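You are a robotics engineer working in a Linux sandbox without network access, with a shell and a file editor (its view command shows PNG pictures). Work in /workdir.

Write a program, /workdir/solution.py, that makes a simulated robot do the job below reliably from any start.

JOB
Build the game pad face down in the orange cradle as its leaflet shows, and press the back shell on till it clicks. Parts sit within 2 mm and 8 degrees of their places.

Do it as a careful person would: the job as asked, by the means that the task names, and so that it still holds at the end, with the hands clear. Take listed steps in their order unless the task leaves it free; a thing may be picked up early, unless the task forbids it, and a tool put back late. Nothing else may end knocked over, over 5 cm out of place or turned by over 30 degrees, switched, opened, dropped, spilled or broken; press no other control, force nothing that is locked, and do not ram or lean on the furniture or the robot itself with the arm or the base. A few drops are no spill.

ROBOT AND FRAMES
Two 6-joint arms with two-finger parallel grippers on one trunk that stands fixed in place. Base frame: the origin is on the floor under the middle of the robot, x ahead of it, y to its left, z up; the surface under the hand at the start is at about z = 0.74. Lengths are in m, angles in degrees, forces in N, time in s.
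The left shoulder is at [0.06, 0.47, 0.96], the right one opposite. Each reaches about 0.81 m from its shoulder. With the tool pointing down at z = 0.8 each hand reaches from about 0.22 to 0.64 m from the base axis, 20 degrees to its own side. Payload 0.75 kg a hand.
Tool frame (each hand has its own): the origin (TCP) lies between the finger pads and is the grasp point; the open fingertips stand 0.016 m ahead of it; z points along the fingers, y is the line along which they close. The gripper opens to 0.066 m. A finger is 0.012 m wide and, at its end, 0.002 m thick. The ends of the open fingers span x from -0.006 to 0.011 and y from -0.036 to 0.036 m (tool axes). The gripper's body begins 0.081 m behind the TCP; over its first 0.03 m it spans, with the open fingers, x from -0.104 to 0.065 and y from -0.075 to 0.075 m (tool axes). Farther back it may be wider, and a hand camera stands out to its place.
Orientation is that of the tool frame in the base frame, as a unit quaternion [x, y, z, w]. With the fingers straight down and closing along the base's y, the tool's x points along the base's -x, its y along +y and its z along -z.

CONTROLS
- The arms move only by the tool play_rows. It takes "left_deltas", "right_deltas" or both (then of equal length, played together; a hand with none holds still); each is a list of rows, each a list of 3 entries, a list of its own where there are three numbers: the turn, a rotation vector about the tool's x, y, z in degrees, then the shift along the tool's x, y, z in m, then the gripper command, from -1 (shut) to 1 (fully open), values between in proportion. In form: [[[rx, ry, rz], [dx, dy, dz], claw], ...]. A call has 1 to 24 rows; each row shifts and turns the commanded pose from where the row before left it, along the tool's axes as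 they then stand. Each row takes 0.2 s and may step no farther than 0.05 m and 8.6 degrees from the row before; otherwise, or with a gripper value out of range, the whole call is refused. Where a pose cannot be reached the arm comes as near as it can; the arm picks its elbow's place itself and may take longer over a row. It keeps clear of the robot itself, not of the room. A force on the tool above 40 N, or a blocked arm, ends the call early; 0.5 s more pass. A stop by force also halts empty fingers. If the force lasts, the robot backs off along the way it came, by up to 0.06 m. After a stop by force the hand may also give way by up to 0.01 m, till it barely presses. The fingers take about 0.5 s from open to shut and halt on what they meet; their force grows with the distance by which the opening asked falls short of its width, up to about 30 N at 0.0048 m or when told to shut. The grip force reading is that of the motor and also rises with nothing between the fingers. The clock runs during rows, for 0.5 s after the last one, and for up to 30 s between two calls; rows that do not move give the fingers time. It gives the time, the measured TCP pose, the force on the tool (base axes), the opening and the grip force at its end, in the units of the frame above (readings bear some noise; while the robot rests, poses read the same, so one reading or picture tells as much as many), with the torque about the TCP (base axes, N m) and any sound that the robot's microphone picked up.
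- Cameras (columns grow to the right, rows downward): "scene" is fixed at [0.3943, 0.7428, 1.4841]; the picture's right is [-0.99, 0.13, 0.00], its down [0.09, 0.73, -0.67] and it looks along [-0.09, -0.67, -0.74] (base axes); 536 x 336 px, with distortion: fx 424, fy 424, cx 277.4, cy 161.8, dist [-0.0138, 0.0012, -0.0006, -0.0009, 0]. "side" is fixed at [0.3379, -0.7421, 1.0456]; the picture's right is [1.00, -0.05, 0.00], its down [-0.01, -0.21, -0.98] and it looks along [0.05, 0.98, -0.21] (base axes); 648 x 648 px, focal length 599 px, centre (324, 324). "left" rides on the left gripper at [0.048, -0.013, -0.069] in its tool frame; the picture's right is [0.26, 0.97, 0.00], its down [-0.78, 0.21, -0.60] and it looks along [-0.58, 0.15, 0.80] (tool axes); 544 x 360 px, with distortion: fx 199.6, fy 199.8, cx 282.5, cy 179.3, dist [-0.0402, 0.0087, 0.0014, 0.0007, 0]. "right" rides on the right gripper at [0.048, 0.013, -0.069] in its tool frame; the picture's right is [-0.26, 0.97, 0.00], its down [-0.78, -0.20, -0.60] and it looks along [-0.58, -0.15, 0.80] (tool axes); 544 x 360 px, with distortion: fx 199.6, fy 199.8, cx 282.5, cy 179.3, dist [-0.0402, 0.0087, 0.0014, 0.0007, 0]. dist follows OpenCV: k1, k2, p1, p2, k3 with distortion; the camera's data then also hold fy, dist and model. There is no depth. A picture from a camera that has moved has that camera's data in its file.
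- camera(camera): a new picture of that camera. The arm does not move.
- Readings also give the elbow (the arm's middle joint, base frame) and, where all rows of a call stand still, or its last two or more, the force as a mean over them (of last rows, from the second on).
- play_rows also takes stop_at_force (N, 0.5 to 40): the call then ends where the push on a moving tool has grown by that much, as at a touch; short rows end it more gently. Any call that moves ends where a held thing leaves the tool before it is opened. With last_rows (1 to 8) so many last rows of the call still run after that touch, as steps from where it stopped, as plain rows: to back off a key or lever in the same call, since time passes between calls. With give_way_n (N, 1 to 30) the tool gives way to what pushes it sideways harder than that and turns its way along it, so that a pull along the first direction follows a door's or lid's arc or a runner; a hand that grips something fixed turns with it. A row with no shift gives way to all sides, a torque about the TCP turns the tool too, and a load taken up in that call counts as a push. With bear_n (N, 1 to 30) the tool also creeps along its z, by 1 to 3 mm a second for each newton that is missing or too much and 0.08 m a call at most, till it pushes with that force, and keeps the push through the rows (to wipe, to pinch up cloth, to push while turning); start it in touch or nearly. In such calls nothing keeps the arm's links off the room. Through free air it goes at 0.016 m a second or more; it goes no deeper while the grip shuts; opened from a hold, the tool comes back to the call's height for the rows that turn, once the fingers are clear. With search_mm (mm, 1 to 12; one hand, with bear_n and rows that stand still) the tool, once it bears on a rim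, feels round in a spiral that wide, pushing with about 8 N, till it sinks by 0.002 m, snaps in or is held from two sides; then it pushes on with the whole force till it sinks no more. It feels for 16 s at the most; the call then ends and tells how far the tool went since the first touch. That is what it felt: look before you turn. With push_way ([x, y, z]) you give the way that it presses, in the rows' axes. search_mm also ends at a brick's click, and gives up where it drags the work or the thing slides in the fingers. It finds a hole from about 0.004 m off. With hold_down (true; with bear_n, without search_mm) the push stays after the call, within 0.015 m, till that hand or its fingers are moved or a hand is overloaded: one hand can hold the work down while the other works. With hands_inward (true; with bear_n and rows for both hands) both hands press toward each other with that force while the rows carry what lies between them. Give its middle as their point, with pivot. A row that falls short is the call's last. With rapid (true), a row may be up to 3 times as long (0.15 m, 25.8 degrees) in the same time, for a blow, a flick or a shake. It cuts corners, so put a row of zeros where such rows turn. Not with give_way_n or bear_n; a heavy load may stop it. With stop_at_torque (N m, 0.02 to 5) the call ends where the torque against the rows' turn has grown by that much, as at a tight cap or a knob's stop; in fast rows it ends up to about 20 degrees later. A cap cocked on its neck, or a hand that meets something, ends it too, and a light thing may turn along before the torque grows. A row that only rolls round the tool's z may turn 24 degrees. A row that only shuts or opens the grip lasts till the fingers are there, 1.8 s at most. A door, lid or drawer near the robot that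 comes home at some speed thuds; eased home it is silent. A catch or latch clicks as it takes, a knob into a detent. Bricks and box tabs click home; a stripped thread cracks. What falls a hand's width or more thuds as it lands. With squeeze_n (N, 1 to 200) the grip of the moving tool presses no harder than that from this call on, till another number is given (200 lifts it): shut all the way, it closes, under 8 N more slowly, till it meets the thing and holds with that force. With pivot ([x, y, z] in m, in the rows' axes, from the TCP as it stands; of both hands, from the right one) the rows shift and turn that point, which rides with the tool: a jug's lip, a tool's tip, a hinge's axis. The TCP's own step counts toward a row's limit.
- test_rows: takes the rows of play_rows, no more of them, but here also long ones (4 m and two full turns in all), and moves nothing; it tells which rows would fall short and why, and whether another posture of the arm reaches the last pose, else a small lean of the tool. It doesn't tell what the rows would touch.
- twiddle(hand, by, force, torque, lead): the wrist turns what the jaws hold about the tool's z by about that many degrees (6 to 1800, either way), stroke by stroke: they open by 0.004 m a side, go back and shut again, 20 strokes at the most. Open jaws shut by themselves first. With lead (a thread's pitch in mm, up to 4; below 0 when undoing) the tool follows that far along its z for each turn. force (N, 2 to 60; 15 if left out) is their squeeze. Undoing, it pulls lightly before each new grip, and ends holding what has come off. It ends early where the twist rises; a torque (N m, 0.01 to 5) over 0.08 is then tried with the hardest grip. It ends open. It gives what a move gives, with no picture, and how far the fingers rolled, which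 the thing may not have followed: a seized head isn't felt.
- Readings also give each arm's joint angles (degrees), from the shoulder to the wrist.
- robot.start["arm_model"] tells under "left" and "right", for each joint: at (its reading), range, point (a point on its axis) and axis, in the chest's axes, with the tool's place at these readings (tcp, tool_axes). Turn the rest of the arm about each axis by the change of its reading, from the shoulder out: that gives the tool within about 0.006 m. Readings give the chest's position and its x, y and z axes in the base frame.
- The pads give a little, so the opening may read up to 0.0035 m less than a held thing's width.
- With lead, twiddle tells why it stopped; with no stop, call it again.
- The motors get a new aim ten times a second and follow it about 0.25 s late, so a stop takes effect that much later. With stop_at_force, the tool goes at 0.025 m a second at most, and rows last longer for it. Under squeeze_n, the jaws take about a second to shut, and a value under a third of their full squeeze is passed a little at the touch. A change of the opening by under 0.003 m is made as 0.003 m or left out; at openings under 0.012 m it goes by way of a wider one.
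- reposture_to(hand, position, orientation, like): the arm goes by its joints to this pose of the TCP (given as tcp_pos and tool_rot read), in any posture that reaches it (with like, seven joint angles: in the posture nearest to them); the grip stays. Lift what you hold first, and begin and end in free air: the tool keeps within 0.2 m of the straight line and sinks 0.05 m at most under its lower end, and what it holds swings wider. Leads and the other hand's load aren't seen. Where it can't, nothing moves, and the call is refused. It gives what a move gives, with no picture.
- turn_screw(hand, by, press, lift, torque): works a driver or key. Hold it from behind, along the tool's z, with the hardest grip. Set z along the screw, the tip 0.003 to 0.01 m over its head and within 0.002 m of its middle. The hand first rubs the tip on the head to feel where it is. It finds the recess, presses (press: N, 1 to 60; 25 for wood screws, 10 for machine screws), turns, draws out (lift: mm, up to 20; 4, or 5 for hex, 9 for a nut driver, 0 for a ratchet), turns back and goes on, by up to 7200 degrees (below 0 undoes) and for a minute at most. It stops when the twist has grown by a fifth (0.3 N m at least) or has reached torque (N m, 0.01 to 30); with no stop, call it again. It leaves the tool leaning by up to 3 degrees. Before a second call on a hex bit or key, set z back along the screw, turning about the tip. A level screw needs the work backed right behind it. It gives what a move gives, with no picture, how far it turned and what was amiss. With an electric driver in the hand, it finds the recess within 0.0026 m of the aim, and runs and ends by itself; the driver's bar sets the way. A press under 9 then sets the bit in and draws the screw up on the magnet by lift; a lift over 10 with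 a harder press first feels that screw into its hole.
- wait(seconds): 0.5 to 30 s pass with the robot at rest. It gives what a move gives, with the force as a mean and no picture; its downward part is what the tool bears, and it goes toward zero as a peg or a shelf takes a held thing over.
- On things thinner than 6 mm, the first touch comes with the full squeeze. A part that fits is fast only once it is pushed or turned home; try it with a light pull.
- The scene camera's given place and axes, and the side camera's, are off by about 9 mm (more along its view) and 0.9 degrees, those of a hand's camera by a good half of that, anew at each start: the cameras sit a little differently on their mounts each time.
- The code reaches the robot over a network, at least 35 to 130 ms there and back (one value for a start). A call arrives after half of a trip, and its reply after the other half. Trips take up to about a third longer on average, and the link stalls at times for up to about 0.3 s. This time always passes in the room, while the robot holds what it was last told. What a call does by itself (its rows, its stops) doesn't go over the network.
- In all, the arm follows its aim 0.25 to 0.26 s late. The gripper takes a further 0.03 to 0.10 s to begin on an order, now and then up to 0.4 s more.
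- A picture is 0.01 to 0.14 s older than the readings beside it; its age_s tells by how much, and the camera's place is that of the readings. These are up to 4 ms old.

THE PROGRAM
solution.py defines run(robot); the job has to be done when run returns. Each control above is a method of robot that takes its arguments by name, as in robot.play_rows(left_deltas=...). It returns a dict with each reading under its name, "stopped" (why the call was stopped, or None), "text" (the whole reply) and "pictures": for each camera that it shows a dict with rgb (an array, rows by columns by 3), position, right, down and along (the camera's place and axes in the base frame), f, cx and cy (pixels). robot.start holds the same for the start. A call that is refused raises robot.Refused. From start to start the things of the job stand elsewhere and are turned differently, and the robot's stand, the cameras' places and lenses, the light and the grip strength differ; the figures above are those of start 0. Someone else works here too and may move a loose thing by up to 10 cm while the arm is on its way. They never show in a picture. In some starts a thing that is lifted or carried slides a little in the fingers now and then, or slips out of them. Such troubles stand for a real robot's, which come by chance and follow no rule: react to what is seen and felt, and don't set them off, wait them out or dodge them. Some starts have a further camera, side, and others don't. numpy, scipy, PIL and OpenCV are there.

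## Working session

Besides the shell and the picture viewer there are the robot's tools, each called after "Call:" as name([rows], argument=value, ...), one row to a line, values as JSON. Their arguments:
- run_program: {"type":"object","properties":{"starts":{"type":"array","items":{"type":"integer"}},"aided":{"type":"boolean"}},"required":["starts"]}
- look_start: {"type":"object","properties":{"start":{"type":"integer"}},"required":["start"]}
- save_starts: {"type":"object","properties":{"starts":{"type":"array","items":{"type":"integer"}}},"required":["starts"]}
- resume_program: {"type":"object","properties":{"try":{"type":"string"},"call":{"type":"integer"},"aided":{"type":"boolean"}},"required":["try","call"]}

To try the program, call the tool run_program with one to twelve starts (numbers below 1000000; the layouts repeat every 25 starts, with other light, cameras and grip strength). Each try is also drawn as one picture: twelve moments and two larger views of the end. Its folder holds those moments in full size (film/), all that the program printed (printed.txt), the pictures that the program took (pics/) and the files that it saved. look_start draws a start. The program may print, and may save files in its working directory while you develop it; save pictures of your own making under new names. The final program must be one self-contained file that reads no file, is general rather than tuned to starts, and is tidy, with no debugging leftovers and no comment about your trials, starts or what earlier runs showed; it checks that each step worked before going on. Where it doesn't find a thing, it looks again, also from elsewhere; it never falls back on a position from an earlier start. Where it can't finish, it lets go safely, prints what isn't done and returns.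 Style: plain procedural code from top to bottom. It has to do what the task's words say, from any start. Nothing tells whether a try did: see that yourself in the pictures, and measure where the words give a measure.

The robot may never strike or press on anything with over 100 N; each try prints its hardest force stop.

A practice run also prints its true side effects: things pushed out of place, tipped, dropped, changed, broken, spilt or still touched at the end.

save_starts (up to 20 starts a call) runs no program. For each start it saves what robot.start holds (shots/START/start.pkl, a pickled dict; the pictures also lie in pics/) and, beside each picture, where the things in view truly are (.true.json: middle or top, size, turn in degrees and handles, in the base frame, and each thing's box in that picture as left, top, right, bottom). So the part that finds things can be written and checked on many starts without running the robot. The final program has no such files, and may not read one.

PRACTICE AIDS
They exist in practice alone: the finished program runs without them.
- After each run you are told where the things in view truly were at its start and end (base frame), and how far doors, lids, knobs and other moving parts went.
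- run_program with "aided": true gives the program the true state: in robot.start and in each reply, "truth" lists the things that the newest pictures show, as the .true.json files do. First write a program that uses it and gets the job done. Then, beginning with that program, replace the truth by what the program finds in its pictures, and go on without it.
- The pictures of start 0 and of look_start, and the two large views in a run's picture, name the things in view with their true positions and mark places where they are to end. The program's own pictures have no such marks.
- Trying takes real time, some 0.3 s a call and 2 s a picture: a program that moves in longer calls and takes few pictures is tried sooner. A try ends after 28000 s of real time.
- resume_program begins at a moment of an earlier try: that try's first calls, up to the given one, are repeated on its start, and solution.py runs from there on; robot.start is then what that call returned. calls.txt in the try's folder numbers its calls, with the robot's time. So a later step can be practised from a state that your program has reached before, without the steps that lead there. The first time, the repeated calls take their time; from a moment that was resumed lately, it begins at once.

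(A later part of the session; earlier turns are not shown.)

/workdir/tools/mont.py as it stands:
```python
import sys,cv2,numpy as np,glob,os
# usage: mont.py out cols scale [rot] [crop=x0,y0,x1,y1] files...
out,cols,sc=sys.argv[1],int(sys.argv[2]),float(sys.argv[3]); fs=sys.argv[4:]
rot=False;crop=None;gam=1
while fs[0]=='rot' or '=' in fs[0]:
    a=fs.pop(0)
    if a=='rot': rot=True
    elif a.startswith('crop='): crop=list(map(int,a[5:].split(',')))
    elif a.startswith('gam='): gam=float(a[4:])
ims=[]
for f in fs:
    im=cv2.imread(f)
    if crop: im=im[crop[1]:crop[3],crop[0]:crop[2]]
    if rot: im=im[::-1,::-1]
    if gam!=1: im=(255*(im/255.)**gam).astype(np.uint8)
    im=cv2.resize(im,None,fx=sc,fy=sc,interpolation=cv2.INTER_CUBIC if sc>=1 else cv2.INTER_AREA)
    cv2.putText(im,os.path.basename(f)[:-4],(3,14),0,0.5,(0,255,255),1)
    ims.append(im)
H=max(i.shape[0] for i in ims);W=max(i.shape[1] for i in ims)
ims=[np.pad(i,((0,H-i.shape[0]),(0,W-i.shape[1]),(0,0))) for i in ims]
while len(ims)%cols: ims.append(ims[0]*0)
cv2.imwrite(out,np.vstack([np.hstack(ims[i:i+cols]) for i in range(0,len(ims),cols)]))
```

View /workdir/v/m901.png

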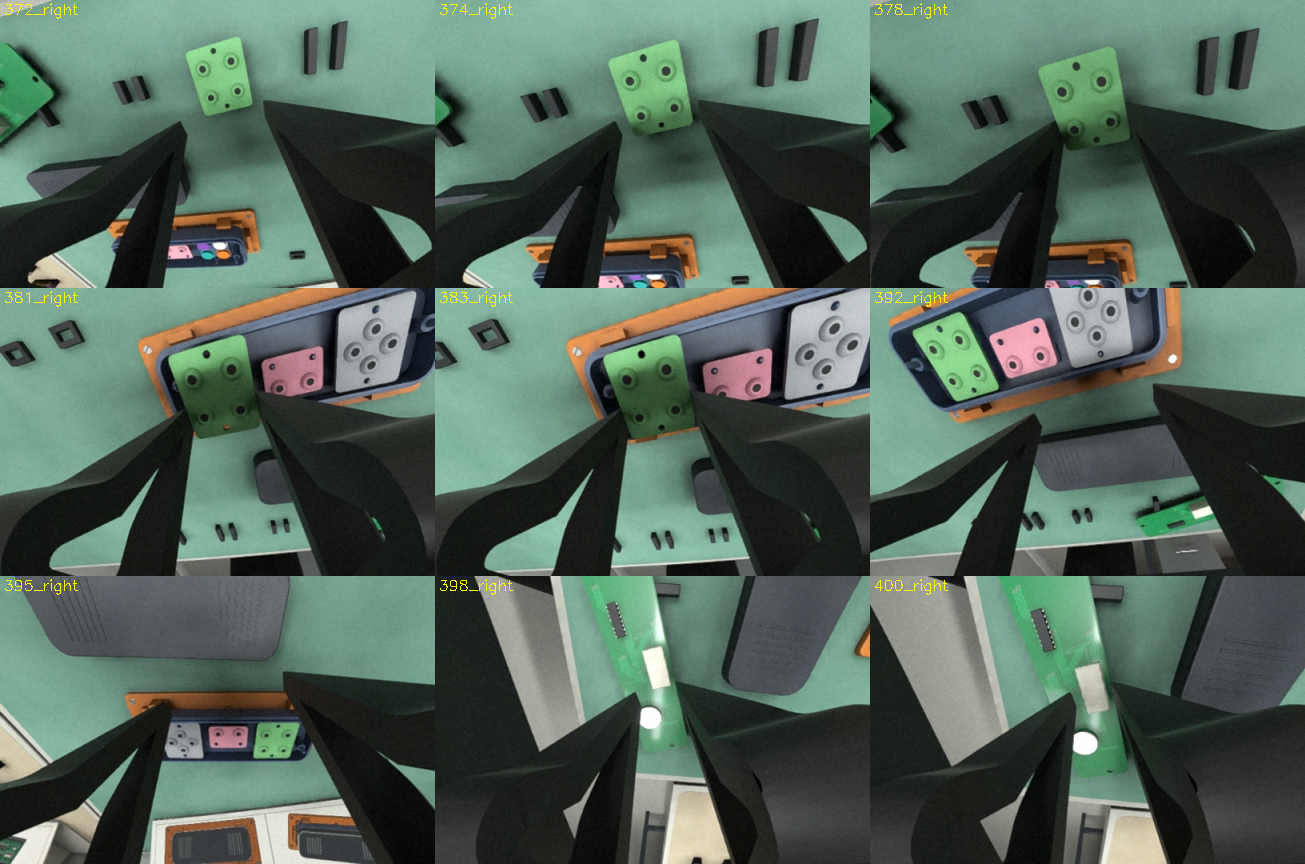

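Call:
run_program(starts=[907,908,909,910,911,912,913,914,915,916,917,918])

```text
start 907: the program ran to its end; ended at 509 s after 399 calls; force stops 0; side effects: none; picture: runs/065_start907/film.png
truly, at the start (base frame, m): front shell middle [0.351, 0.159, 0.752], turned 19.0 degrees; direction key middle [0.486, -0.361, 0.747], turned -176.0 degrees; pad button middle [0.209, -0.279, 0.747], turned 162.0 degrees; pad button middle [0.566, -0.163, 0.747], turned -123.0 degrees; pad button middle [0.311, -0.388, 0.747], turned -110.0 degrees; pad button middle [0.583, -0.205, 0.747], turned 19.0 degrees; menu key middle [0.463, 0.038, 0.747], turned 32.0 degrees; menu key middle [0.56, -0.11, 0.747], turned -171.0 degrees; direction contact pad middle [0.357, -0.013, 0.742], turned -128.0 degrees; button contact pad middle [0.359, -0.115, 0.742], turned -96.0 degrees; menu contact pad middle [0.261, -0.094, 0.748], turned -93.0 degrees; pad circuit board middle [0.258, -0.282, 0.753], turned -91.0 degrees; back shell middle [0.346, -0.256, 0.748], turned 94.0 degrees; clock oscillator middle [0.415, -0.475, 0.751], turned -90.0 degrees; program chip middle [0.47, -0.475, 0.749], turned -90.0 degrees; pink cloth middle [0.466, 0.283, 0.759], its own corners [[0.438, 0.245, 0.741], [0.393, 0.315, 0.76], [0.396, 0.258, 0.757], [0.597, 0.22, 0.757]], 23% lying open
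truly, at the end (base frame, m): front shell middle [0.463, -0.165, 0.763], turned -90.0 degrees; direction key middle [0.463, -0.21, 0.755], turned -90.0 degrees; pad button middle [0.472, -0.11, 0.755], turned 97.0 degrees; pad button middle [0.473, -0.13, 0.755], turned -113.0 degrees; pad button middle [0.452, -0.11, 0.755], turned -50.0 degrees; pad button middle [0.453, -0.13, 0.755], turned 33.0 degrees; menu key middle [0.452, -0.174, 0.755], turned -90.0 degrees; menu key middle [0.452, -0.155, 0.755], turned 90.0 degrees; direction contact pad middle [0.463, -0.21, 0.765], turned 90.0 degrees; button contact pad middle [0.463, -0.12, 0.765], turned -90.0 degrees; menu contact pad middle [0.458, -0.165, 0.765], turned -90.0 degrees; pad circuit board middle [0.463, -0.165, 0.772], turned -90.0 degrees; back shell middle [0.463, -0.165, 0.774], turned 90.0 degrees; clock oscillator middle [0.415, -0.475, 0.751], turned -90.0 degrees; relay middle [0.415, -0.54, 0.758], turned -90.0 degrees; program chip middle [0.47, -0.475, 0.749], turned -90.0 degrees
The game pad is built and its back shell has clicked home.

start 908: the program ran to its end; ended at 589 s after 414 calls; force stops 0; side effects: none; picture: runs/065_start908/film.png
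truly, at the start (base frame, m): front shell middle [0.357, 0.136, 0.752], turned -90.0 degrees; direction key middle [0.225, 0.027, 0.747], turned -83.0 degrees; pad button middle [0.411, -0.103, 0.747], turned -120.0 degrees; pad button middle [0.49, 0.279, 0.747], turned -167.0 degrees; pad button middle [0.433, -0.179, 0.747], turned 5.0 degrees; pad button middle [0.545, -0.111, 0.747], turned -160.0 degrees; menu key middle [0.469, -0.096, 0.747], turned 31.0 degrees; menu key middle [0.505, 0.165, 0.747], turned -179.0 degrees; direction contact pad middle [0.311, 0.294, 0.742], turned -118.0 degrees; button contact pad middle [0.263, 0.14, 0.749], turned -94.0 degrees; menu contact pad middle [0.278, 0.07, 0.749], turned -96.0 degrees; pad circuit board middle [0.281, -0.08, 0.753], turned -91.0 degrees; back shell middle [0.353, -0.065, 0.748], turned -90.0 degrees; clock oscillator middle [0.415, -0.275, 0.751], turned -90.0 degrees; program chip middle [0.47, -0.275, 0.749], turned -90.0 degrees; relay middle [0.415, -0.34, 0.758], turned -90.0 degrees
truly, at the end (base frame, m): front shell middle [0.463, 0.035, 0.763], turned -90.0 degrees; pad button middle [0.473, 0.09, 0.755], turned -137.0 degrees; pad button middle [0.472, 0.07, 0.755], turned 68.0 degrees; pad button middle [0.452, 0.09, 0.755], turned -175.0 degrees; pad button middle [0.452, 0.07, 0.755], turned -107.0 degrees; menu key middle [0.452, 0.045, 0.755], turned 90.0 degrees; menu key middle [0.452, 0.026, 0.755], turned 90.0 degrees; direction contact pad middle [0.463, -0.01, 0.765], turned 89.0 degrees; button contact pad middle [0.462, 0.081, 0.765], turned 90.0 degrees; menu contact pad middle [0.457, 0.035, 0.765], turned -90.0 degrees; pad circuit board middle [0.463, 0.035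, 0.772], turned -90.0 degrees; back shell middle [0.463, 0.035, 0.774], turned -90.0 degrees; memory module middle [0.36, -0.435, 0.757], turned -90.0 degrees; memory module middle [0.415, -0.435, 0.757], turned -90.0 degrees; relay middle [0.415, -0.34, 0.758], turned -90.0 degrees; pink cloth middle [0.466, 0.483, 0.759], its own corners [[0.438, 0.444, 0.741], [0.393, 0.515, 0.76], [0.396, 0.457, 0.757], [0.597, 0.419, 0.757]], 23% lying open
The game pad is built and its back shell has clicked home.

start 909: the program ran to its end; ended at 691 s after 491 calls; force stops 0; side effects: none; picture: runs/065_start909/film.png
truly, at the start (base frame, m): front shell middle [0.431, 0.213, 0.752], turned -134.0 degrees; direction key middle [0.569, 0.162, 0.747], turned 116.0 degrees; pad button middle [0.342, -0.074, 0.747], turned 4.0 degrees; pad button middle [0.577, 0.045, 0.747], turned 65.0 degrees; pad button middle [0.561, -0.104, 0.747], turned -88.0 degrees; pad button middle [0.542, -0.265, 0.747], turned -11.0 degrees; menu key middle [0.602, 0.229, 0.747], turned 141.0 degrees; menu key middle [0.495, -0.207, 0.747], turned -45.0 degrees; direction contact pad middle [0.365, 0.057, 0.742], turned -116.0 degrees; button contact pad middle [0.293, 0.099, 0.748], turned -89.0 degrees; menu contact pad middle [0.26, -0.011, 0.742], turned -82.0 degrees; pad circuit board middle [0.246, -0.161, 0.75], turned -90.0 degrees; back shell middle [0.35, -0.2, 0.748], turned -96.0 degrees; clock oscillator middle [0.415, -0.375, 0.751], turned -90.0 degrees; program chip middle [0.47, -0.375, 0.749], turned -90.0 degrees; relay middle [0.415, -0.44, 0.758], turned -90.0 degrees
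truly, at the end (base frame, m): front shell middle [0.463, -0.065, 0.763], turned -90.0 degrees; direction key middle [0.463, -0.11, 0.755], turned 90.0 degrees; pad button middle [0.473, -0.01, 0.755], turned -161.0 degrees; pad button middle [0.473, -0.03, 0.755], turned -97.0 degrees; pad button middle [0.453, -0.01, 0.755], turned -50.0 degrees; pad button middle [0.453, -0.03, 0.755], turned -29.0 degrees; menu key middle [0.452, -0.075, 0.755], turned 90.0 degrees; menu key middle [0.452, -0.056, 0.755], turned 90.0 degrees; direction contact pad middle [0.463, -0.11, 0.765], turned 90.0 degrees; button contact pad middle [0.463, -0.02, 0.765], turned -90.0 degrees; menu contact pad middle [0.458, -0.065, 0.765], turned -90.0 degrees; pad circuit board middle [0.462, -0.065, 0.772], turned -90.0 degrees; back shell middle [0.463, -0.065, 0.774], turned 90.0 degrees; relay middle [0.415, -0.44, 0.758], turned -90.0 degrees; memory module middle [0.36, -0.535, 0.757], turned -90.0 degrees; clock oscillator middle [0.415, -0.375, 0.751], turned -90.0 degrees
The game pad is built and its back shell has clicked home.

start 910: the program ran to its end; ended at 643 s after 472 calls; force stops 0; side effects: none; picture: runs/065_start910/film.png
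truly, at the start (base frame, m): front shell middle [0.365, 0.12, 0.752], turned -84.0 degrees; direction key middle [0.503, 0.241, 0.747], turned 47.0 degrees; pad button middle [0.547, -0.167, 0.747], turned 11.0 degrees; pad button middle [0.473, 0.186, 0.747], turned 175.0 degrees; pad button middle [0.538, -0.095, 0.747], turned -76.0 degrees; pad button middle [0.499, -0.12, 0.747], turned -124.0 degrees; menu key middle [0.56, 0.156, 0.747], turned -169.0 degrees; menu key middle [0.403, 0.353, 0.747], turned 153.0 degrees; direction contact pad middle [0.336, 0.258, 0.742], turned -112.0 degrees; button contact pad middle [0.286, 0.165, 0.742], turned -85.0 degrees; menu contact pad middle [0.255, 0.057, 0.747], turned -93.0 degrees; pad circuit board middle [0.248, -0.063, 0.751], turned -88.0 degrees; back shell middle [0.358, -0.09, 0.748], turned 84.0 degrees; pink cloth middle [0.466, 0.483, 0.759], its own corners [[0.438, 0.444, 0.741], [0.393, 0.515, 0.76], [0.396, 0.457, 0.757], [0.597, 0.419, 0.757]], 23% lying open; clock oscillator middle [0.415, -0.275, 0.751], turned -90.0 degrees; program chip middle [0.47, -0.275, 0.749], turned -90.0 degrees
truly, at the end (base frame, m): front shell middle [0.463, 0.035, 0.763], turned -90.0 degrees; direction key middle [0.462, -0.01, 0.755], turned -90.0 degrees; pad button middle [0.472, 0.09, 0.755], turned 112.0 degrees; pad button middle [0.473, 0.071, 0.755], turned 91.0 degrees; pad button middle [0.452, 0.091, 0.755], turned -22.0 degrees; pad button middle [0.453, 0.07, 0.755], turned -65.0 degrees; menu key middle [0.451, 0.045, 0.755], turned -90.0 degrees; menu key middle [0.452, 0.026, 0.755], turned -89.0 degrees; direction contact pad middle [0.463, -0.01, 0.765], turned 90.0 degrees; button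 contact pad middle [0.462, 0.08, 0.765], turned 90.0 degrees; menu contact pad middle [0.457, 0.036, 0.765], turned -90.0 degrees; pad circuit board middle [0.462, 0.035, 0.772], turned -90.0 degrees; back shell middle [0.463, 0.035, 0.774], turned 90.0 degrees; memory module middle [0.36, -0.435, 0.757], turned -90.0 degrees; memory module middle [0.415, -0.435, 0.757], turned -90.0 degrees; relay middle [0.415, -0.34, 0.758], turned -90.0 degrees
The game pad is built and its back shell has clicked home.

start 911: the program ran to its end; ended at 855 s after 541 calls; force stops 0; side effects: none; picture: runs/065_start911/film.png
truly, at the start (base frame, m): front shell middle [0.394, 0.083, 0.752], turned -102.0 degrees; direction key middle [0.563, -0.011, 0.747], turned -137.0 degrees; pad button middle [0.583, -0.187, 0.747], turned -128.0 degrees; pad button middle [0.486, -0.212, 0.747], turned 83.0 degrees; pad button middle [0.539, -0.083, 0.747], turned -97.0 degrees; pad button middle [0.615, -0.277, 0.747], turned -32.0 degrees; menu key middle [0.525, -0.18, 0.747], turned -94.0 degrees; menu key middle [0.491, 0.07, 0.747], turned -114.0 degrees; direction contact pad middle [0.287, 0.16, 0.742], turned -76.0 degrees; button contact pad middle [0.249, 0.026, 0.748], turned -80.0 degrees; menu contact pad middle [0.266, -0.049, 0.75], turned -86.0 degrees; pad circuit board middle [0.268, -0.2, 0.753], turned -100.0 degrees; back shell middle [0.367, -0.147, 0.748], turned -82.0 degrees; clock oscillator middle [0.415, -0.375, 0.751], turned -90.0 degrees; program chip middle [0.47, -0.375, 0.749], turned -90.0 degrees; relay middle [0.415, -0.44, 0.758], turned -90.0 degrees
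truly, at the end (base frame, m): front shell middle [0.463, -0.065, 0.763], turned -90.0 degrees; direction key middle [0.462, -0.111, 0.755], turned -180.0 degrees; pad button middle [0.472, -0.011, 0.755], turned 121.0 degrees; pad button middle [0.473, -0.031, 0.755], turned 40.0 degrees; pad button middle [0.452, -0.01, 0.755], turned -66.0 degrees; pad button middle [0.453, -0.031, 0.755], turned -24.0 degrees; menu key middle [0.452, -0.056, 0.755], turned -90.0 degrees; menu key middle [0.451, -0.075, 0.755], turned -90.0 degrees; direction contact pad middle [0.463, -0.11, 0.765], turned 90.0 degrees; button contact pad middle [0.463, -0.02, 0.765], turned 90.0 degrees; menu contact pad middle [0.458, -0.065, 0.765], turned -90.0 degrees; pad circuit board middle [0.463, -0.065, 0.772], turned -90.0 degrees; back shell middle [0.463, -0.065, 0.774], turned 90.0 degrees; relay middle [0.415, -0.44, 0.758], turned -90.0 degrees; memory module middle [0.36, -0.535, 0.757], turned -90.0 degrees; clock oscillator middle [0.415, -0.375, 0.751], turned -90.0 degrees
The orange button is not seen lying in its seat.
The orange button is not seen lying in its seat.
The orange button has slipped out of the fingers.
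The game pad is built and its back shell has clicked home.

start 912: the program ran to its end; ended at 575 s after 411 calls; force stops 0; side effects: none; picture: runs/065_start912/film.png
truly, at the start (base frame, m): front shell middle [0.461, 0.302, 0.752], turned 92.0 degrees; direction key middle [0.541, -0.029, 0.747], turned -41.0 degrees; pad button middle [0.506, -0.112, 0.747], turned 167.0 degrees; pad button middle [0.354, 0.097, 0.747], turned 46.0 degrees; pad button middle [0.377, 0.048, 0.747], turned 2.0 degrees; pad button middle [0.274, -0.178, 0.747], turned 129.0 degrees; menu key middle [0.533, 0.126, 0.747], turned -149.0 degrees; menu key middle [0.441, -0.159, 0.747], turned -54.0 degrees; direction contact pad middle [0.383, 0.254, 0.742], turned -92.0 degrees; button contact pad middle [0.365, 0.176, 0.742], turned -54.0 degrees; menu contact pad middle [0.232, 0.035, 0.742], turned -91.0 degrees; pad circuit board middle [0.298, -0.056, 0.751], turned -92.0 degrees; back shell middle [0.37, -0.068, 0.748], turned -88.0 degrees; pink cloth middle [0.466, 0.483, 0.759], its own corners [[0.438, 0.444, 0.741], [0.393, 0.515, 0.76], [0.396, 0.457, 0.757], [0.597, 0.419, 0.757]], 23% lying open; clock oscillator middle [0.415, -0.275, 0.751], turned -90.0 degrees; program chip middle [0.47, -0.275, 0.749], turned -90.0 degrees
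truly, at the end (base frame, m): front shell middle [0.463, 0.035, 0.763], turned -90.0 degrees; direction key middle [0.463, -0.009, 0.755], turned -90.0 degrees; pad button middle [0.473, 0.09, 0.755], turned 44.0 degrees; pad button middle [0.473, 0.07, 0.755], turned -22.0 degrees; pad button middle [0.453, 0.09, 0.755], turned 17.0 degrees; pad button middle [0.453, 0.07, 0.755], turned 1.0 degrees; menu key middle [0.452, 0.026, 0.755], turned -93.0 degrees; menu key middle [0.452, 0.045, 0.755], turned 92.0 degrees; direction contact pad middle [0.463, -0.01, 0.765], turned 90.0 degrees; button contact pad middle [0.463, 0.08, 0.765], turned 90.0 degrees; menu contact pad middle [0.458, 0.035, 0.765], turned -89.0 degrees; pad circuit board middle [0.463, 0.036, 0.772], turned -90.0 degrees; back shell middle [0.463, 0.035, 0.774], turned -90.0 degrees; memory module middle [0.36, -0.435, 0.757], turned -90.0 degrees; memory module middle [0.415, -0.435, 0.757], turned -90.0 degrees; relay middle [0.415, -0.34, 0.758], turned -90.0 degrees
The game pad is built and its back shell has clicked home.

start 913: the program ran to its end; ended at 536 s after 407 calls; force stops 0; side effects: none; picture: runs/065_start913/film.png
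truly, at the start (base frame, m): front shell middle [0.355, 0.13, 0.752], turned -79.0 degrees; direction key middle [0.358, 0.373, 0.747], turned -156.0 degrees; pad button middle [0.551, -0.134, 0.747], turned 45.0 degrees; pad button middle [0.54, 0.06, 0.747], turned -138.0 degrees; pad button middle [0.485, 0.223, 0.747], turned -123.0 degrees; pad button middle [0.483, -0.112, 0.747], turned 178.0 degrees; menu key middle [0.426, 0.156, 0.747], turned 35.0 degrees; menu key middle [0.48, 0.278, 0.747], turned 13.0 degrees; direction contact pad middle [0.358, 0.314, 0.742], turned -87.0 degrees; button contact pad middle [0.249, 0.161, 0.742], turned -90.0 degrees; menu contact pad middle [0.272, 0.038, 0.748], turned -80.0 degrees; pad circuit board middle [0.267, -0.093, 0.753], turned -85.0 degrees; back shell middle [0.374, -0.083, 0.748], turned -85.0 degrees; pink cloth middle [0.466, 0.483, 0.759], its own corners [[0.438, 0.444, 0.741], [0.393, 0.515, 0.76], [0.396, 0.457, 0.757], [0.597, 0.419, 0.757]], 23% lying open; clock oscillator middle [0.415, -0.275, 0.751], turned -90.0 degrees; program chip middle [0.47, -0.275, 0.749], turned -90.0 degrees
truly, at the end (base frame, m): front shell middle [0.463, 0.035, 0.763], turned -90.0 degrees; direction key middle [0.462, -0.01, 0.755], turned 90.0 degrees; pad button middle [0.473, 0.09, 0.755], turned -145.0 degrees; pad button middle [0.473, 0.07, 0.755], turned -137.0 degrees; pad button middle [0.452, 0.09, 0.755], turned -121.0 degrees; pad button middle [0.452, 0.07, 0.755], turned -115.0 degrees; menu key middle [0.452, 0.045, 0.755], turned -90.0 degrees; menu key middle [0.451, 0.026, 0.755], turned -89.0 degrees; direction contact pad middle [0.463, -0.009, 0.765], turned 90.0 degrees; button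 contact pad middle [0.463, 0.08, 0.765], turned -90.0 degrees; menu contact pad middle [0.458, 0.035, 0.765], turned -89.0 degrees; pad circuit board middle [0.463, 0.035, 0.772], turned -90.0 degrees; back shell middle [0.463, 0.035, 0.774], turned -90.0 degrees; memory module middle [0.36, -0.435, 0.757], turned -90.0 degrees; memory module middle [0.415, -0.435, 0.757], turned -90.0 degrees; relay middle [0.415, -0.34, 0.758], turned -90.0 degrees
The game pad is built and its back shell has clicked home.

start 914: the program ran to its end; ended at 641 s after 436 calls; force stops 0; side effects: none; picture: runs/065_start914/film.png
truly, at the start (base frame, m): front shell middle [0.353, 0.037, 0.752], turned -94.0 degrees; direction key middle [0.367, 0.205, 0.747], turned -52.0 degrees; pad button middle [0.465, -0.236, 0.747], turned -170.0 degrees; pad button middle [0.551, 0.041, 0.747], turned 2.0 degrees; pad button middle [0.531, -0.226, 0.747], turned 50.0 degrees; pad button middle [0.515, -0.266, 0.747], turned -106.0 degrees; menu key middle [0.54, 0.243, 0.747], turned -14.0 degrees; menu key middle [0.223, -0.057, 0.747], turned -116.0 degrees; direction contact pad middle [0.26, 0.121, 0.748], turned -90.0 degrees; button contact pad middle [0.272, 0.045, 0.748], turned -87.0 degrees; menu contact pad middle [0.254, -0.011, 0.742], turned -88.0 degrees; pad circuit board middle [0.273, -0.18, 0.753], turned -90.0 degrees; back shell middle [0.352, -0.189, 0.748], turned -96.0 degrees; pink cloth middle [0.466, 0.383, 0.759], its own corners [[0.438, 0.344, 0.741], [0.393, 0.415, 0.76], [0.396, 0.357, 0.757], [0.597, 0.319, 0.757]], 23% lying open; leaflet middle [0.729, 0.018, 0.873], turned -99.0 degrees; clock oscillator middle [0.415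, -0.375, 0.751], turned -90.0 degrees
truly, at the end (base frame, m): front shell middle [0.463, -0.065, 0.763], turned -90.0 degrees; direction key middle [0.463, -0.11, 0.755], turned -90.0 degrees; pad button middle [0.473, -0.011, 0.755], turned 35.0 degrees; pad button middle [0.473, -0.031, 0.755], turned 23.0 degrees; pad button middle [0.453, -0.011, 0.755], turned 125.0 degrees; pad button middle [0.453, -0.03, 0.755], turned 37.0 degrees; menu key middle [0.452, -0.075, 0.755], turned -90.0 degrees; menu key middle [0.452, -0.056, 0.755], turned 90.0 degrees; direction contact pad middle [0.463, -0.11, 0.765], turned -90.0 degrees; button contact pad middle [0.463, -0.02, 0.765], turned 90.0 degrees; menu contact pad middle [0.458, -0.065, 0.765], turned -91.0 degrees; pad circuit board middle [0.463, -0.066, 0.772], turned -90.0 degrees; back shell middle [0.463, -0.065, 0.774], turned 90.0 degrees; relay middle [0.415, -0.44, 0.758], turned -90.0 degrees; memory module middle [0.36, -0.535, 0.757], turned -90.0 degrees; clock oscillator middle [0.415, -0.375, 0.751], turned -90.0 degrees
The game pad is built and its back shell has clicked home.

start 915: the program ran to its end; ended at 633 s after 448 calls; force stops 0; side effects: none; picture: runs/065_start915/film.png
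truly, at the start (base frame, m): front shell middle [0.391, 0.276, 0.752], turned 160.0 degrees; direction key middle [0.638, 0.055, 0.747], turned 26.0 degrees; pad button middle [0.662, -0.095, 0.747], turned -105.0 degrees; pad button middle [0.625, -0.123, 0.747], turned -149.0 degrees; pad button middle [0.657, -0.18, 0.747], turned 29.0 degrees; pad button middle [0.436, -0.212, 0.747], turned -136.0 degrees; menu key middle [0.491, 0.149, 0.747], turned -105.0 degrees; menu key middle [0.468, 0.187, 0.747], turned -153.0 degrees; direction contact pad middle [0.425, 0.133, 0.742], turned -67.0 degrees; button contact pad middle [0.411, 0.059, 0.742], turned -69.0 degrees; menu contact pad middle [0.321, 0.01, 0.75], turned -126.0 degrees; pad circuit board middle [0.313, -0.117, 0.753], turned -86.0 degrees; back shell middle [0.405, -0.069, 0.748], turned -94.0 degrees; pink cloth middle [0.516, 0.433, 0.759], its own corners [[0.488, 0.394, 0.741], [0.443, 0.465, 0.76], [0.446, 0.407, 0.757], [0.647, 0.369, 0.757]], 23% lying open; clock oscillator middle [0.465, -0.325, 0.751], turned -90.0 degrees
truly, at the end (base frame, m): front shell middle [0.513, -0.015, 0.763], turned -90.0 degrees; direction key middle [0.513, -0.061, 0.755], turned -90.0 degrees; pad button middle [0.523, 0.04, 0.755], turned 62.0 degrees; pad button middle [0.523, 0.02, 0.755], turned -160.0 degrees; pad button middle [0.503, 0.039, 0.755], turned 58.0 degrees; pad button middle [0.503, 0.019, 0.755], turned 10.0 degrees; menu key middle [0.502, -0.006, 0.755], turned -90.0 degrees; menu key middle [0.502, -0.025, 0.755], turned 90.0 degrees; direction contact pad middle [0.513, -0.06, 0.765], turned -90.0 degrees; button contact pad middle [0.513, 0.03, 0.765], turned -90.0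 degrees; menu contact pad middle [0.508, -0.016, 0.765], turned -89.0 degrees; pad circuit board middle [0.513, -0.015, 0.772], turned -90.0 degrees; back shell middle [0.513, -0.015, 0.774], turned -90.0 degrees; memory module middle [0.41, -0.485, 0.757], turned -90.0 degrees; relay middle [0.465, -0.39, 0.758], turned -90.0 degrees; memory module middle [0.465, -0.485, 0.757], turned -90.0 degrees
The game pad is built and its back shell has clicked home.

start 916: the program ran to its end; ended at 472 s after 371 calls; force stops 0; side effects: none; picture: runs/065_start916/film.png
truly, at the start (base frame, m): front shell middle [0.417, 0.173, 0.752], turned 143.0 degrees; direction key middle [0.617, -0.079, 0.747], turned -121.0 degrees; pad button middle [0.591, -0.246, 0.747], turned 166.0 degrees; pad button middle [0.619, -0.162, 0.747], turned -44.0 degrees; pad button middle [0.284, -0.094, 0.747], turned -12.0 degrees; pad button middle [0.446, -0.3, 0.747], turned -87.0 degrees; menu key middle [0.427, -0.075, 0.747], turned -25.0 degrees; menu key middle [0.515, -0.243, 0.747], turned 105.0 degrees; direction contact pad middle [0.411, 0.026, 0.742], turned -101.0 degrees; button contact pad middle [0.331, -0.026, 0.75], turned -95.0 degrees; menu contact pad middle [0.323, -0.095, 0.75], turned -90.0 degrees; pad circuit board middle [0.317, -0.265, 0.753], turned -88.0 degrees; back shell middle [0.393, -0.209, 0.748], turned -90.0 degrees; clock oscillator middle [0.465, -0.425, 0.751], turned -90.0 degrees; program chip middle [0.52, -0.425, 0.749], turned -90.0 degrees; relay middle [0.465, -0.49, 0.758], turned -90.0 degrees
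truly, at the end (base frame, m): front shell middle [0.513, -0.115, 0.763], turned -90.0 degrees; direction key middle [0.513, -0.16, 0.755], turned 180.0 degrees; pad button middle [0.523, -0.06, 0.755], turned -97.0 degrees; pad button middle [0.523, -0.08, 0.755], turned -46.0 degrees; pad button middle [0.503, -0.06, 0.755], turned 139.0 degrees; pad button middle [0.503, -0.08, 0.755], turned -46.0 degrees; menu key middle [0.502, -0.106, 0.755], turned -90.0 degrees; menu key middle [0.502, -0.125, 0.755], turned 92.0 degrees; direction contact pad middle [0.513, -0.161, 0.765], turned -90.0 degrees; button contact pad middle [0.513, -0.071, 0.765], turned 90.0 degrees; menu contact pad middle [0.508, -0.116, 0.765], turned -90.0 degrees; pad circuit board middle [0.512, -0.115, 0.772], turned -90.0 degrees; back shell middle [0.513, -0.115, 0.774], turned 90.0 degrees; contact cleaner can middle [0.333, 0.565, 0.792], turned -90.0 degrees; clock oscillator middle [0.465, -0.425, 0.751], turned -90.0 degrees; relay middle [0.465, -0.49, 0.758], turned -90.0 degrees
The game pad is built and its back shell has clicked home.

start 917: the program ran to its end; ended at 1000 s after 649 calls; force stops 0; side effects: none; picture: runs/065_start917/film.png
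truly, at the start (base frame, m): front shell middle [0.345, 0.008, 0.752], turned 88.0 degrees; direction key middle [0.415, 0.051, 0.747], turned -64.0 degrees; pad button middle [0.554, 0.041, 0.747], turned 30.0 degrees; pad button middle [0.555, 0.004, 0.747], turned 176.0 degrees; pad button middle [0.261, -0.288, 0.747], turned 32.0 degrees; pad button middle [0.57, -0.041, 0.747], turned -125.0 degrees; menu key middle [0.47, 0.153, 0.747], turned 139.0 degrees; menu key middle [0.414, -0.083, 0.747], turned -144.0 degrees; direction contact pad middle [0.363, 0.147, 0.742], turned -88.0 degrees; button contact pad middle [0.271, 0.01, 0.749], turned -90.0 degrees; menu contact pad middle [0.35, -0.128, 0.742], turned -106.0 degrees; pad circuit board middle [0.26, -0.181, 0.753], turned -89.0 degrees; back shell middle [0.406, -0.232, 0.748], turned -150.0 degrees; clock oscillator middle [0.415, -0.375, 0.751], turned -90.0 degrees; program chip middle [0.47, -0.375, 0.749], turned -90.0 degrees; relay middle [0.415, -0.44, 0.758], turned -90.0 degrees
truly, at the end (base frame, m): front shell middle [0.463, -0.065, 0.763], turned -90.0 degrees; direction key middle [0.462, -0.11, 0.755], turned 0.0 degrees; pad button middle [0.472, -0.011, 0.755], turned 86.0 degrees; pad button middle [0.472, -0.03, 0.755], turned -172.0 degrees; pad button middle [0.452, -0.01, 0.755], turned 167.0 degrees; pad button middle [0.452, -0.031, 0.755], turned -94.0 degrees; menu key middle [0.451, -0.075, 0.755], turned -90.0 degrees; menu key middle [0.451, -0.056, 0.755], turned -90.0 degrees; direction contact pad middle [0.463, -0.11, 0.765], turned -90.0 degrees; button contact pad middle [0.463, -0.02, 0.765], turned 91.0 degrees; menu contact pad middle [0.458, -0.066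, 0.765], turned -89.0 degrees; pad circuit board middle [0.462, -0.066, 0.772], turned -90.0 degrees; back shell middle [0.463, -0.065, 0.774], turned 90.0 degrees; relay middle [0.415, -0.44, 0.758], turned -90.0 degrees; memory module middle [0.36, -0.535, 0.757], turned -90.0 degrees; clock oscillator middle [0.415, -0.375, 0.751], turned -90.0 degrees
The purple button is not seen lying in its seat.
The direction key is not seen lying in its seat.
The second menu key is not seen lying in its seat.
The first menu key is not seen lying in its seat.
The game pad is built and its back shell has clicked home.

start 918: the program ran to its end; ended at 590 s after 422 calls; force stops 0; side effects: none; picture: runs/065_start918/film.png
truly, at the start (base frame, m): front shell middle [0.46, 0.216, 0.752], turned -118.0 degrees; direction key middle [0.583, 0.049, 0.747], turned -19.0 degrees; pad button middle [0.292, 0.0, 0.747], turned -74.0 degrees; pad button middle [0.609, -0.053, 0.747], turned 175.0 degrees; pad button middle [0.463, -0.205, 0.747], turned 166.0 degrees; pad button middle [0.497, -0.177, 0.747], turned 17.0 degrees; menu key middle [0.577, 0.161, 0.747], turned 21.0 degrees; menu key middle [0.52, -0.138, 0.747], turned -74.0 degrees; direction contact pad middle [0.321, 0.145, 0.742], turned -115.0 degrees; button contact pad middle [0.339, 0.061, 0.742], turned -74.0 degrees; menu contact pad middle [0.25, 0.087, 0.747], turned -110.0 degrees; pad circuit board middle [0.279, -0.114, 0.753], turned -101.0 degrees; back shell middle [0.375, -0.11, 0.748], turned -81.0 degrees; clock oscillator middle [0.415, -0.325, 0.751], turned -90.0 degrees; pink cloth middle [0.466, 0.433, 0.759], its own corners [[0.438, 0.394, 0.741],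 [0.393, 0.465, 0.76], [0.396, 0.407, 0.757], [0.597, 0.369, 0.757]], 23% lying open; program chip middle [0.47, -0.325, 0.749], turned -90.0 degrees
truly, at the end (base frame, m): front shell middle [0.463, -0.015, 0.763], turned -90.0 degrees; direction key middle [0.463, -0.06, 0.755], turned 0.0 degrees; pad button middle [0.473, 0.04, 0.755], turned 41.0 degrees; pad button middle [0.473, 0.019, 0.755], turned -129.0 degrees; pad button middle [0.452, 0.039, 0.755], turned 70.0 degrees; pad button middle [0.453, 0.019, 0.755], turned 136.0 degrees; menu key middle [0.452, -0.025, 0.755], turned -90.0 degrees; menu key middle [0.452, -0.006, 0.755], turned -90.0 degrees; direction contact pad middle [0.463, -0.06, 0.765], turned -90.0 degrees; button contact pad middle [0.463, 0.03, 0.765], turned 90.0 degrees; menu contact pad middle [0.458, -0.015, 0.765], turned -91.0 degrees; pad circuit board middle [0.463, -0.015, 0.772], turned -90.0 degrees; back shell middle [0.463, -0.015, 0.774], turned -90.0 degrees; memory module middle [0.36, -0.485, 0.757], turned -90.0 degrees; relay middle [0.415, -0.39, 0.758], turned -90.0 degrees; clock oscillator middle [0.415, -0.325, 0.751], turned -90.0 degrees
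The game pad is built and its back shell has clicked home.
```

```bash
cd /workdir; head -5 runs/065_start917/calls.txt | cut -c1-200; ls runs/065_start917/pics/*.png | wc -l; ls runs/065_start917/pics/*.png | xargs -n1 basename | tr '\n' ' ' | sed 's/.png//g; s/_right/r/g; s/_left/l/g'; ls runs/065_start917/film
```

```text
1 9.6 s reposture_to
2 12.6 s play_rows
3 13.5 s reposture_to
4 15.5 s play_rows
5 15.7 s camera
184
000l 000r 000_scene 000_side 007r 010r 012r 016l 019l 021l 025r 028r 033r 038r 042r 053r 055r 058r 061r 064r 068r 071r 073r 089r 093l 096l 098l 104l 107l 115r 119r 121r 125r 128r 130r 142r 145r 148r 150r 155r 157r 159r 174r 177l 181l 183l 191l 193l 196l 204l 207l 210l 212l 216l 218l 220l 232l 237r 240r 242r 247r 249r 251r 264r 278r 292r 294r 297r 299r 304r 306r 308r 318r 321r 323r 325r 327r 329r 331r 335r 337r 341r 343r 345r 354r 356r 358r 360r 362r 364r 366r 368r 371r 373r 375r 377r 379r 381r 385r 387r 392r 394r 402r 406r 408r 414r 418r 420r 434r 438r 440r 442r 444r 446r 450r 452r 457r 460r 462r 470r 473r 475r 477r 479r 482r 484r 490r 492r 499r 502r 505r 509r 511r 517r 520r 522r 526r 528r 530r 540r 542r 544r 547r 549r 555r 557r 559r 567r 570r 573l 576l 578l 583l 585l 592r 596r 598r 605r 607r 609r 616r 618r 620r 623r 625r 630r 634r 636r 646r 649r 652r 654r 658r 660r 663r 672r 674r 676r 680r 682r 685r 694r 696r 699r 00_0s.png
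01_40s.png
02_74s.png
03_114s.png
04_163s.png
05_224s.png
06_354s.png
07_495s.png
08_651s.png
09_766s.png
10_895s.png
11_1000s.png
```

View /workdir/runs/065_start917/film.png

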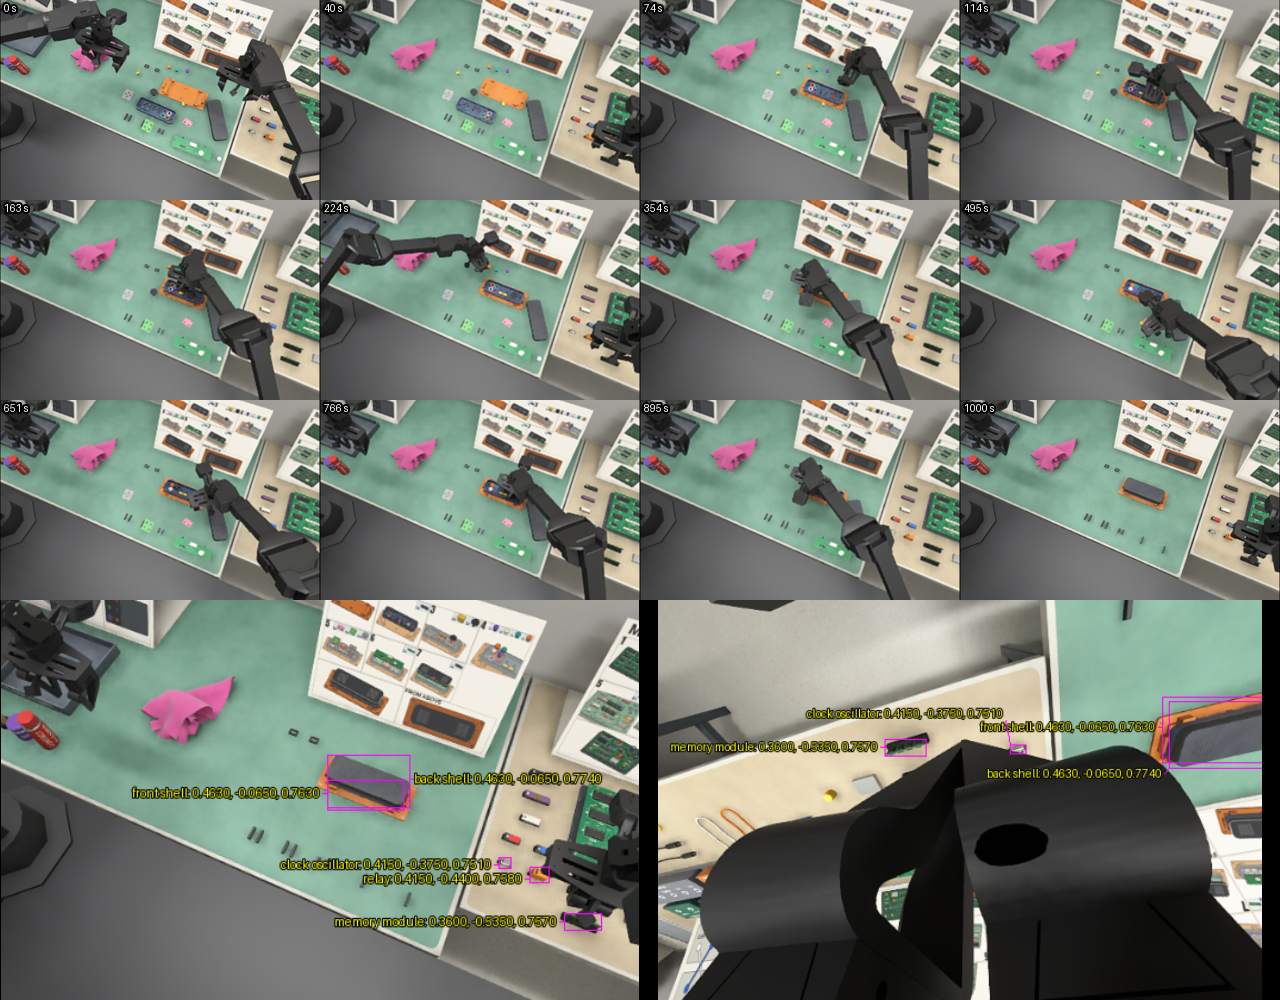

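```bash
cd /workdir && python tools/mont.py v/m917.png 4 0.7 runs/065_start917/pics/{251,264,278,292,304,306,308,318,321,323,325,331}_right.png; sed -n '305,322p' runs/065_start917/calls.txt | tr '\n' ';'
```

```text
305 435.9 s play_rows;306 436.9 s play_rows;307 437.8 s play_rows;308 439.1 s play_rows;309 440.8 s play_rows;310 441.8 s play_rows;311 444.1 s play_rows;312 444.3 s camera;313 448.8 s play_rows;314 449.1 s camera;315 451.2 s play_rows;316 451.3 s camera;317 454.8 s play_rows;318 454.9 s camera;319 457.7 s play_rows;320 457.9 s camera;321 461.2 s play_rows;322 461.3 s camera;
```

View /workdir/v/m917.png

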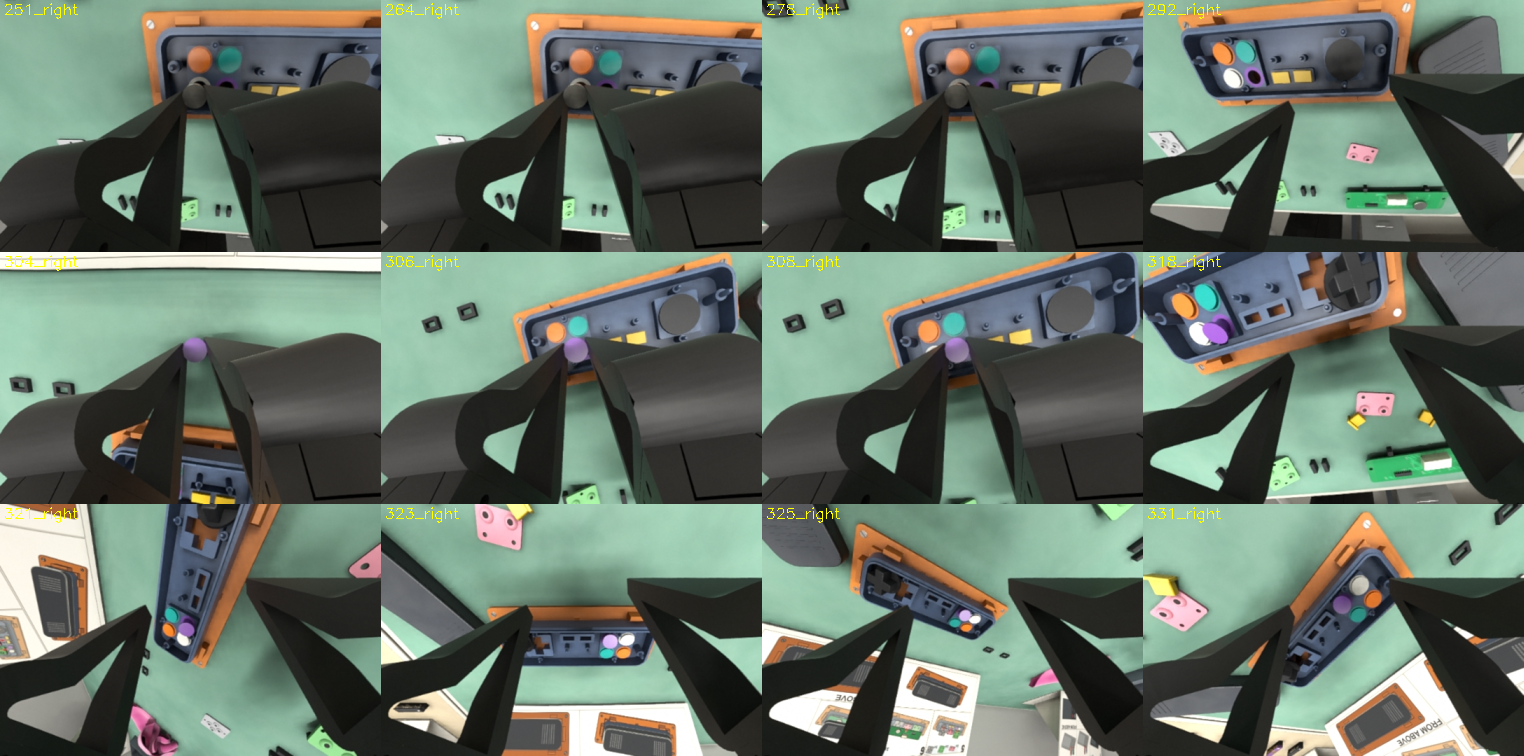

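```bash
cd /workdir; sed -n '296,312p' runs/065_start917/calls.txt | tr '\n' ';'; echo; grep -n "^def " src/h_plan.py src/i_job.py src/g_moving.py | cut -c1-150; cat exp/jolt.py | head -60
```

```text
296 424.8 s camera;297 426.3 s play_rows;298 427.3 s play_rows;299 428.7 s play_rows;300 428.8 s camera;301 432.9 s play_rows;302 433.1 s camera;303 434.5 s play_rows;304 434.6 s camera;305 435.9 s play_rows;306 436.9 s play_rows;307 437.8 s play_rows;308 439.1 s play_rows;309 440.8 s play_rows;310 441.8 s play_rows;311 444.1 s play_rows;312 444.3 s camera;
src/h_plan.py:10:def tip_height(pose, opening=0.0):
src/h_plan.py:15:def foot_of(part):
src/h_plan.py:19:def is_toppled(part):
src/h_plan.py:23:def make_grasp(pose, width, cost, seating_cost=np.inf, gape=TAKING_GAPE):
src/h_plan.py:28:def biting(depth):
src/h_plan.py:33:def usual_grasps(part):
src/h_plan.py:46:def toppled_grasps(key):
src/h_plan.py:58:def edgewise(key):
src/h_plan.py:62:def grasps_of(part):
src/h_plan.py:79:def obstacles(job, part):
src/h_plan.py:90:def strain(arm, pose, points, maps):
src/h_plan.py:106:def bad_luck(job, pose):
src/h_plan.py:112:def alike_turns(part):
src/h_plan.py:116:def strains_at(job, part, pose, grasps, gape, maps):
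src/h_plan.py:127:def base_of(job, part):
src/h_plan.py:131:def footprint(job, part):
src/h_plan.py:137:def free_spots(job, part, yaws, margin=0.013):
src/h_plan.py:148:def relay_spots(job, part, seat, hands):
src/h_plan.py:161:def best_relay(job, part, seat, grasps, maps, first, last):
src/h_plan.py:191:def make_plan(job, part):
src/i_job.py:10:def survey_pose(arm, x, y, z, lean):
src/i_job.py:15:def survey_from(job, arm, spot):
src/i_job.py:27:def look_at(job, arm, part):
src/i_job.py:35:def seek_at(job, arm, part, spot):
src/i_job.py:50:def search(job, part):
src/i_job.py:67:def find(job, part):
src/i_job.py:77:def side_view(job, arm, middle, like, nearest=0.14, slant=42):
src/i_job.py:95:def inspect(job, arm, part):
src/i_job.py:112:def hover_over(job, part):
src/i_job.py:138:def close_on(job, plan, part):
src/i_job.py:154:def grip_doubt(held, degrees, millimetres):
src/i_job.py:160:def pick_up(job, plan, part):
src/i_job.py:188:def watch_load(job, arm, part):
src/i_job.py:202:def tool_for(part, pose, height=0.0):
src/i_job.py:207:def pinch_cost(pose, points, heights):
src/i_job.py:213:def easiest_turn(job, arm, part, pose, limit):
src/i_job.py:226:def load_gauge(part, play, height):
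src/i_job.py:233:def lower(job, arm, part, aim):
src/i_job.py:244:def feel_gate(job, part, seat):
src/i_job.py:253:def feed_in(job, arm, part, seat):
src/i_job.py:274:def height_over(part, pose):
src/i_job.py:278:def let_go(job, arm, part, parent):
src/i_job.py:296:def put_down(job, plan, part):
src/i_job.py:313:def put_in(job, plan, part):
src/i_job.py:350:def seen_in_place(job, view, part):
src/i_job.py:358:def check_seat(job, arm, part):
src/i_job.py:384:def touch_top(job, arm, part, x=0.0):
src/i_job.py:397:def press_home(job, arm, lid):
src/i_job.py:412:def read_rings(job, arm):
src/i_job.py:436:def begin(robot):
src/i_job.py:458:def move_part(job, plan, part):
src/i_job.py:476:def review(job, arm, latest):
src/i_job.py:495:def lies_open(job, part):
src/i_job.py:499:def restore_riders(job):
src/i_job.py:507:def advance(job, part):
src/i_job.py:526:def look_round(job):
src/i_job.py:537:def still_to_do(job):
src/i_job.py:541:def assemble(job):
src/i_job.py:552:def run(robot):
src/g_moving.py:8:def hand_points(opening):
src/g_moving.py:21:def cells(points):
src/g_moving.py:25:def height_map(job, without=None):
src/g_moving.py:40:def widened(heights, millimetres):
src/g_moving.py:44:def clearance(heights, points):
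src/g_moving.py:65:def read_pose(reply, hand):
src/g_moving.py:69:def take_readings(job, reply):
src/g_moving.py:76:def row_between(start, end, claw):
src/g_moving.py:81:def play(job, arm, poses, **options):
src/g_moving.py:104:def friction(arm, q):
src/g_moving.py:110:def joint_slopes(arm, q):
src/g_moving.py:114:def learn_friction(arm, ways):
src/g_moving.py:130:def get_in_step(job, arm):
src/g_moving.py:141:def claw_for(opening):
src/g_moving.py:145:def set_jaws(job, arm, opening, squeeze=200):
src/g_moving.py:150:def route(job, arm, goal, margin):
src/g_moving.py:174:def travel(job, arm, goal):
src/g_moving.py:198:def make_gauge(frame, degrees, millimetres):
src/g_moving.py:203:def nudge(job, arm, goal, touching=False):
src/g_moving.py:218:def settle(job, arm, goal, gauge, tries):
src/g_moving.py:230:def pressing(arm):
src/g_moving.py:236:def rub(job, arm, goal):
ASK, SQ = 17.8, 200
def run(robot):
    def show(label, r):
        t = robot.camera(camera="scene")["truth"]
        print(label, r["time_s"], r["right_gripper_width"], r["right_tcp_pos"], [([round(c * 1e3) for c in x["centre"]], x["tilt"]) for x in t if x["name"] in ("front shell", "pad button")])
    def jaws(mm, sq):
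        return robot.play_rows(right_deltas=[[[0, 0, 0], [0, 0, 0], mm / 33 - 1]], squeeze_n=sq)
    print(robot.start["time_s"], robot.start["right_tcp_pos"])
    show("open", jaws(ASK, SQ))
    show("up", robot.play_rows(right_deltas=[[[0, 0, 0], [0, 0, -0.01], ASK / 33 - 1]] * 5))
```

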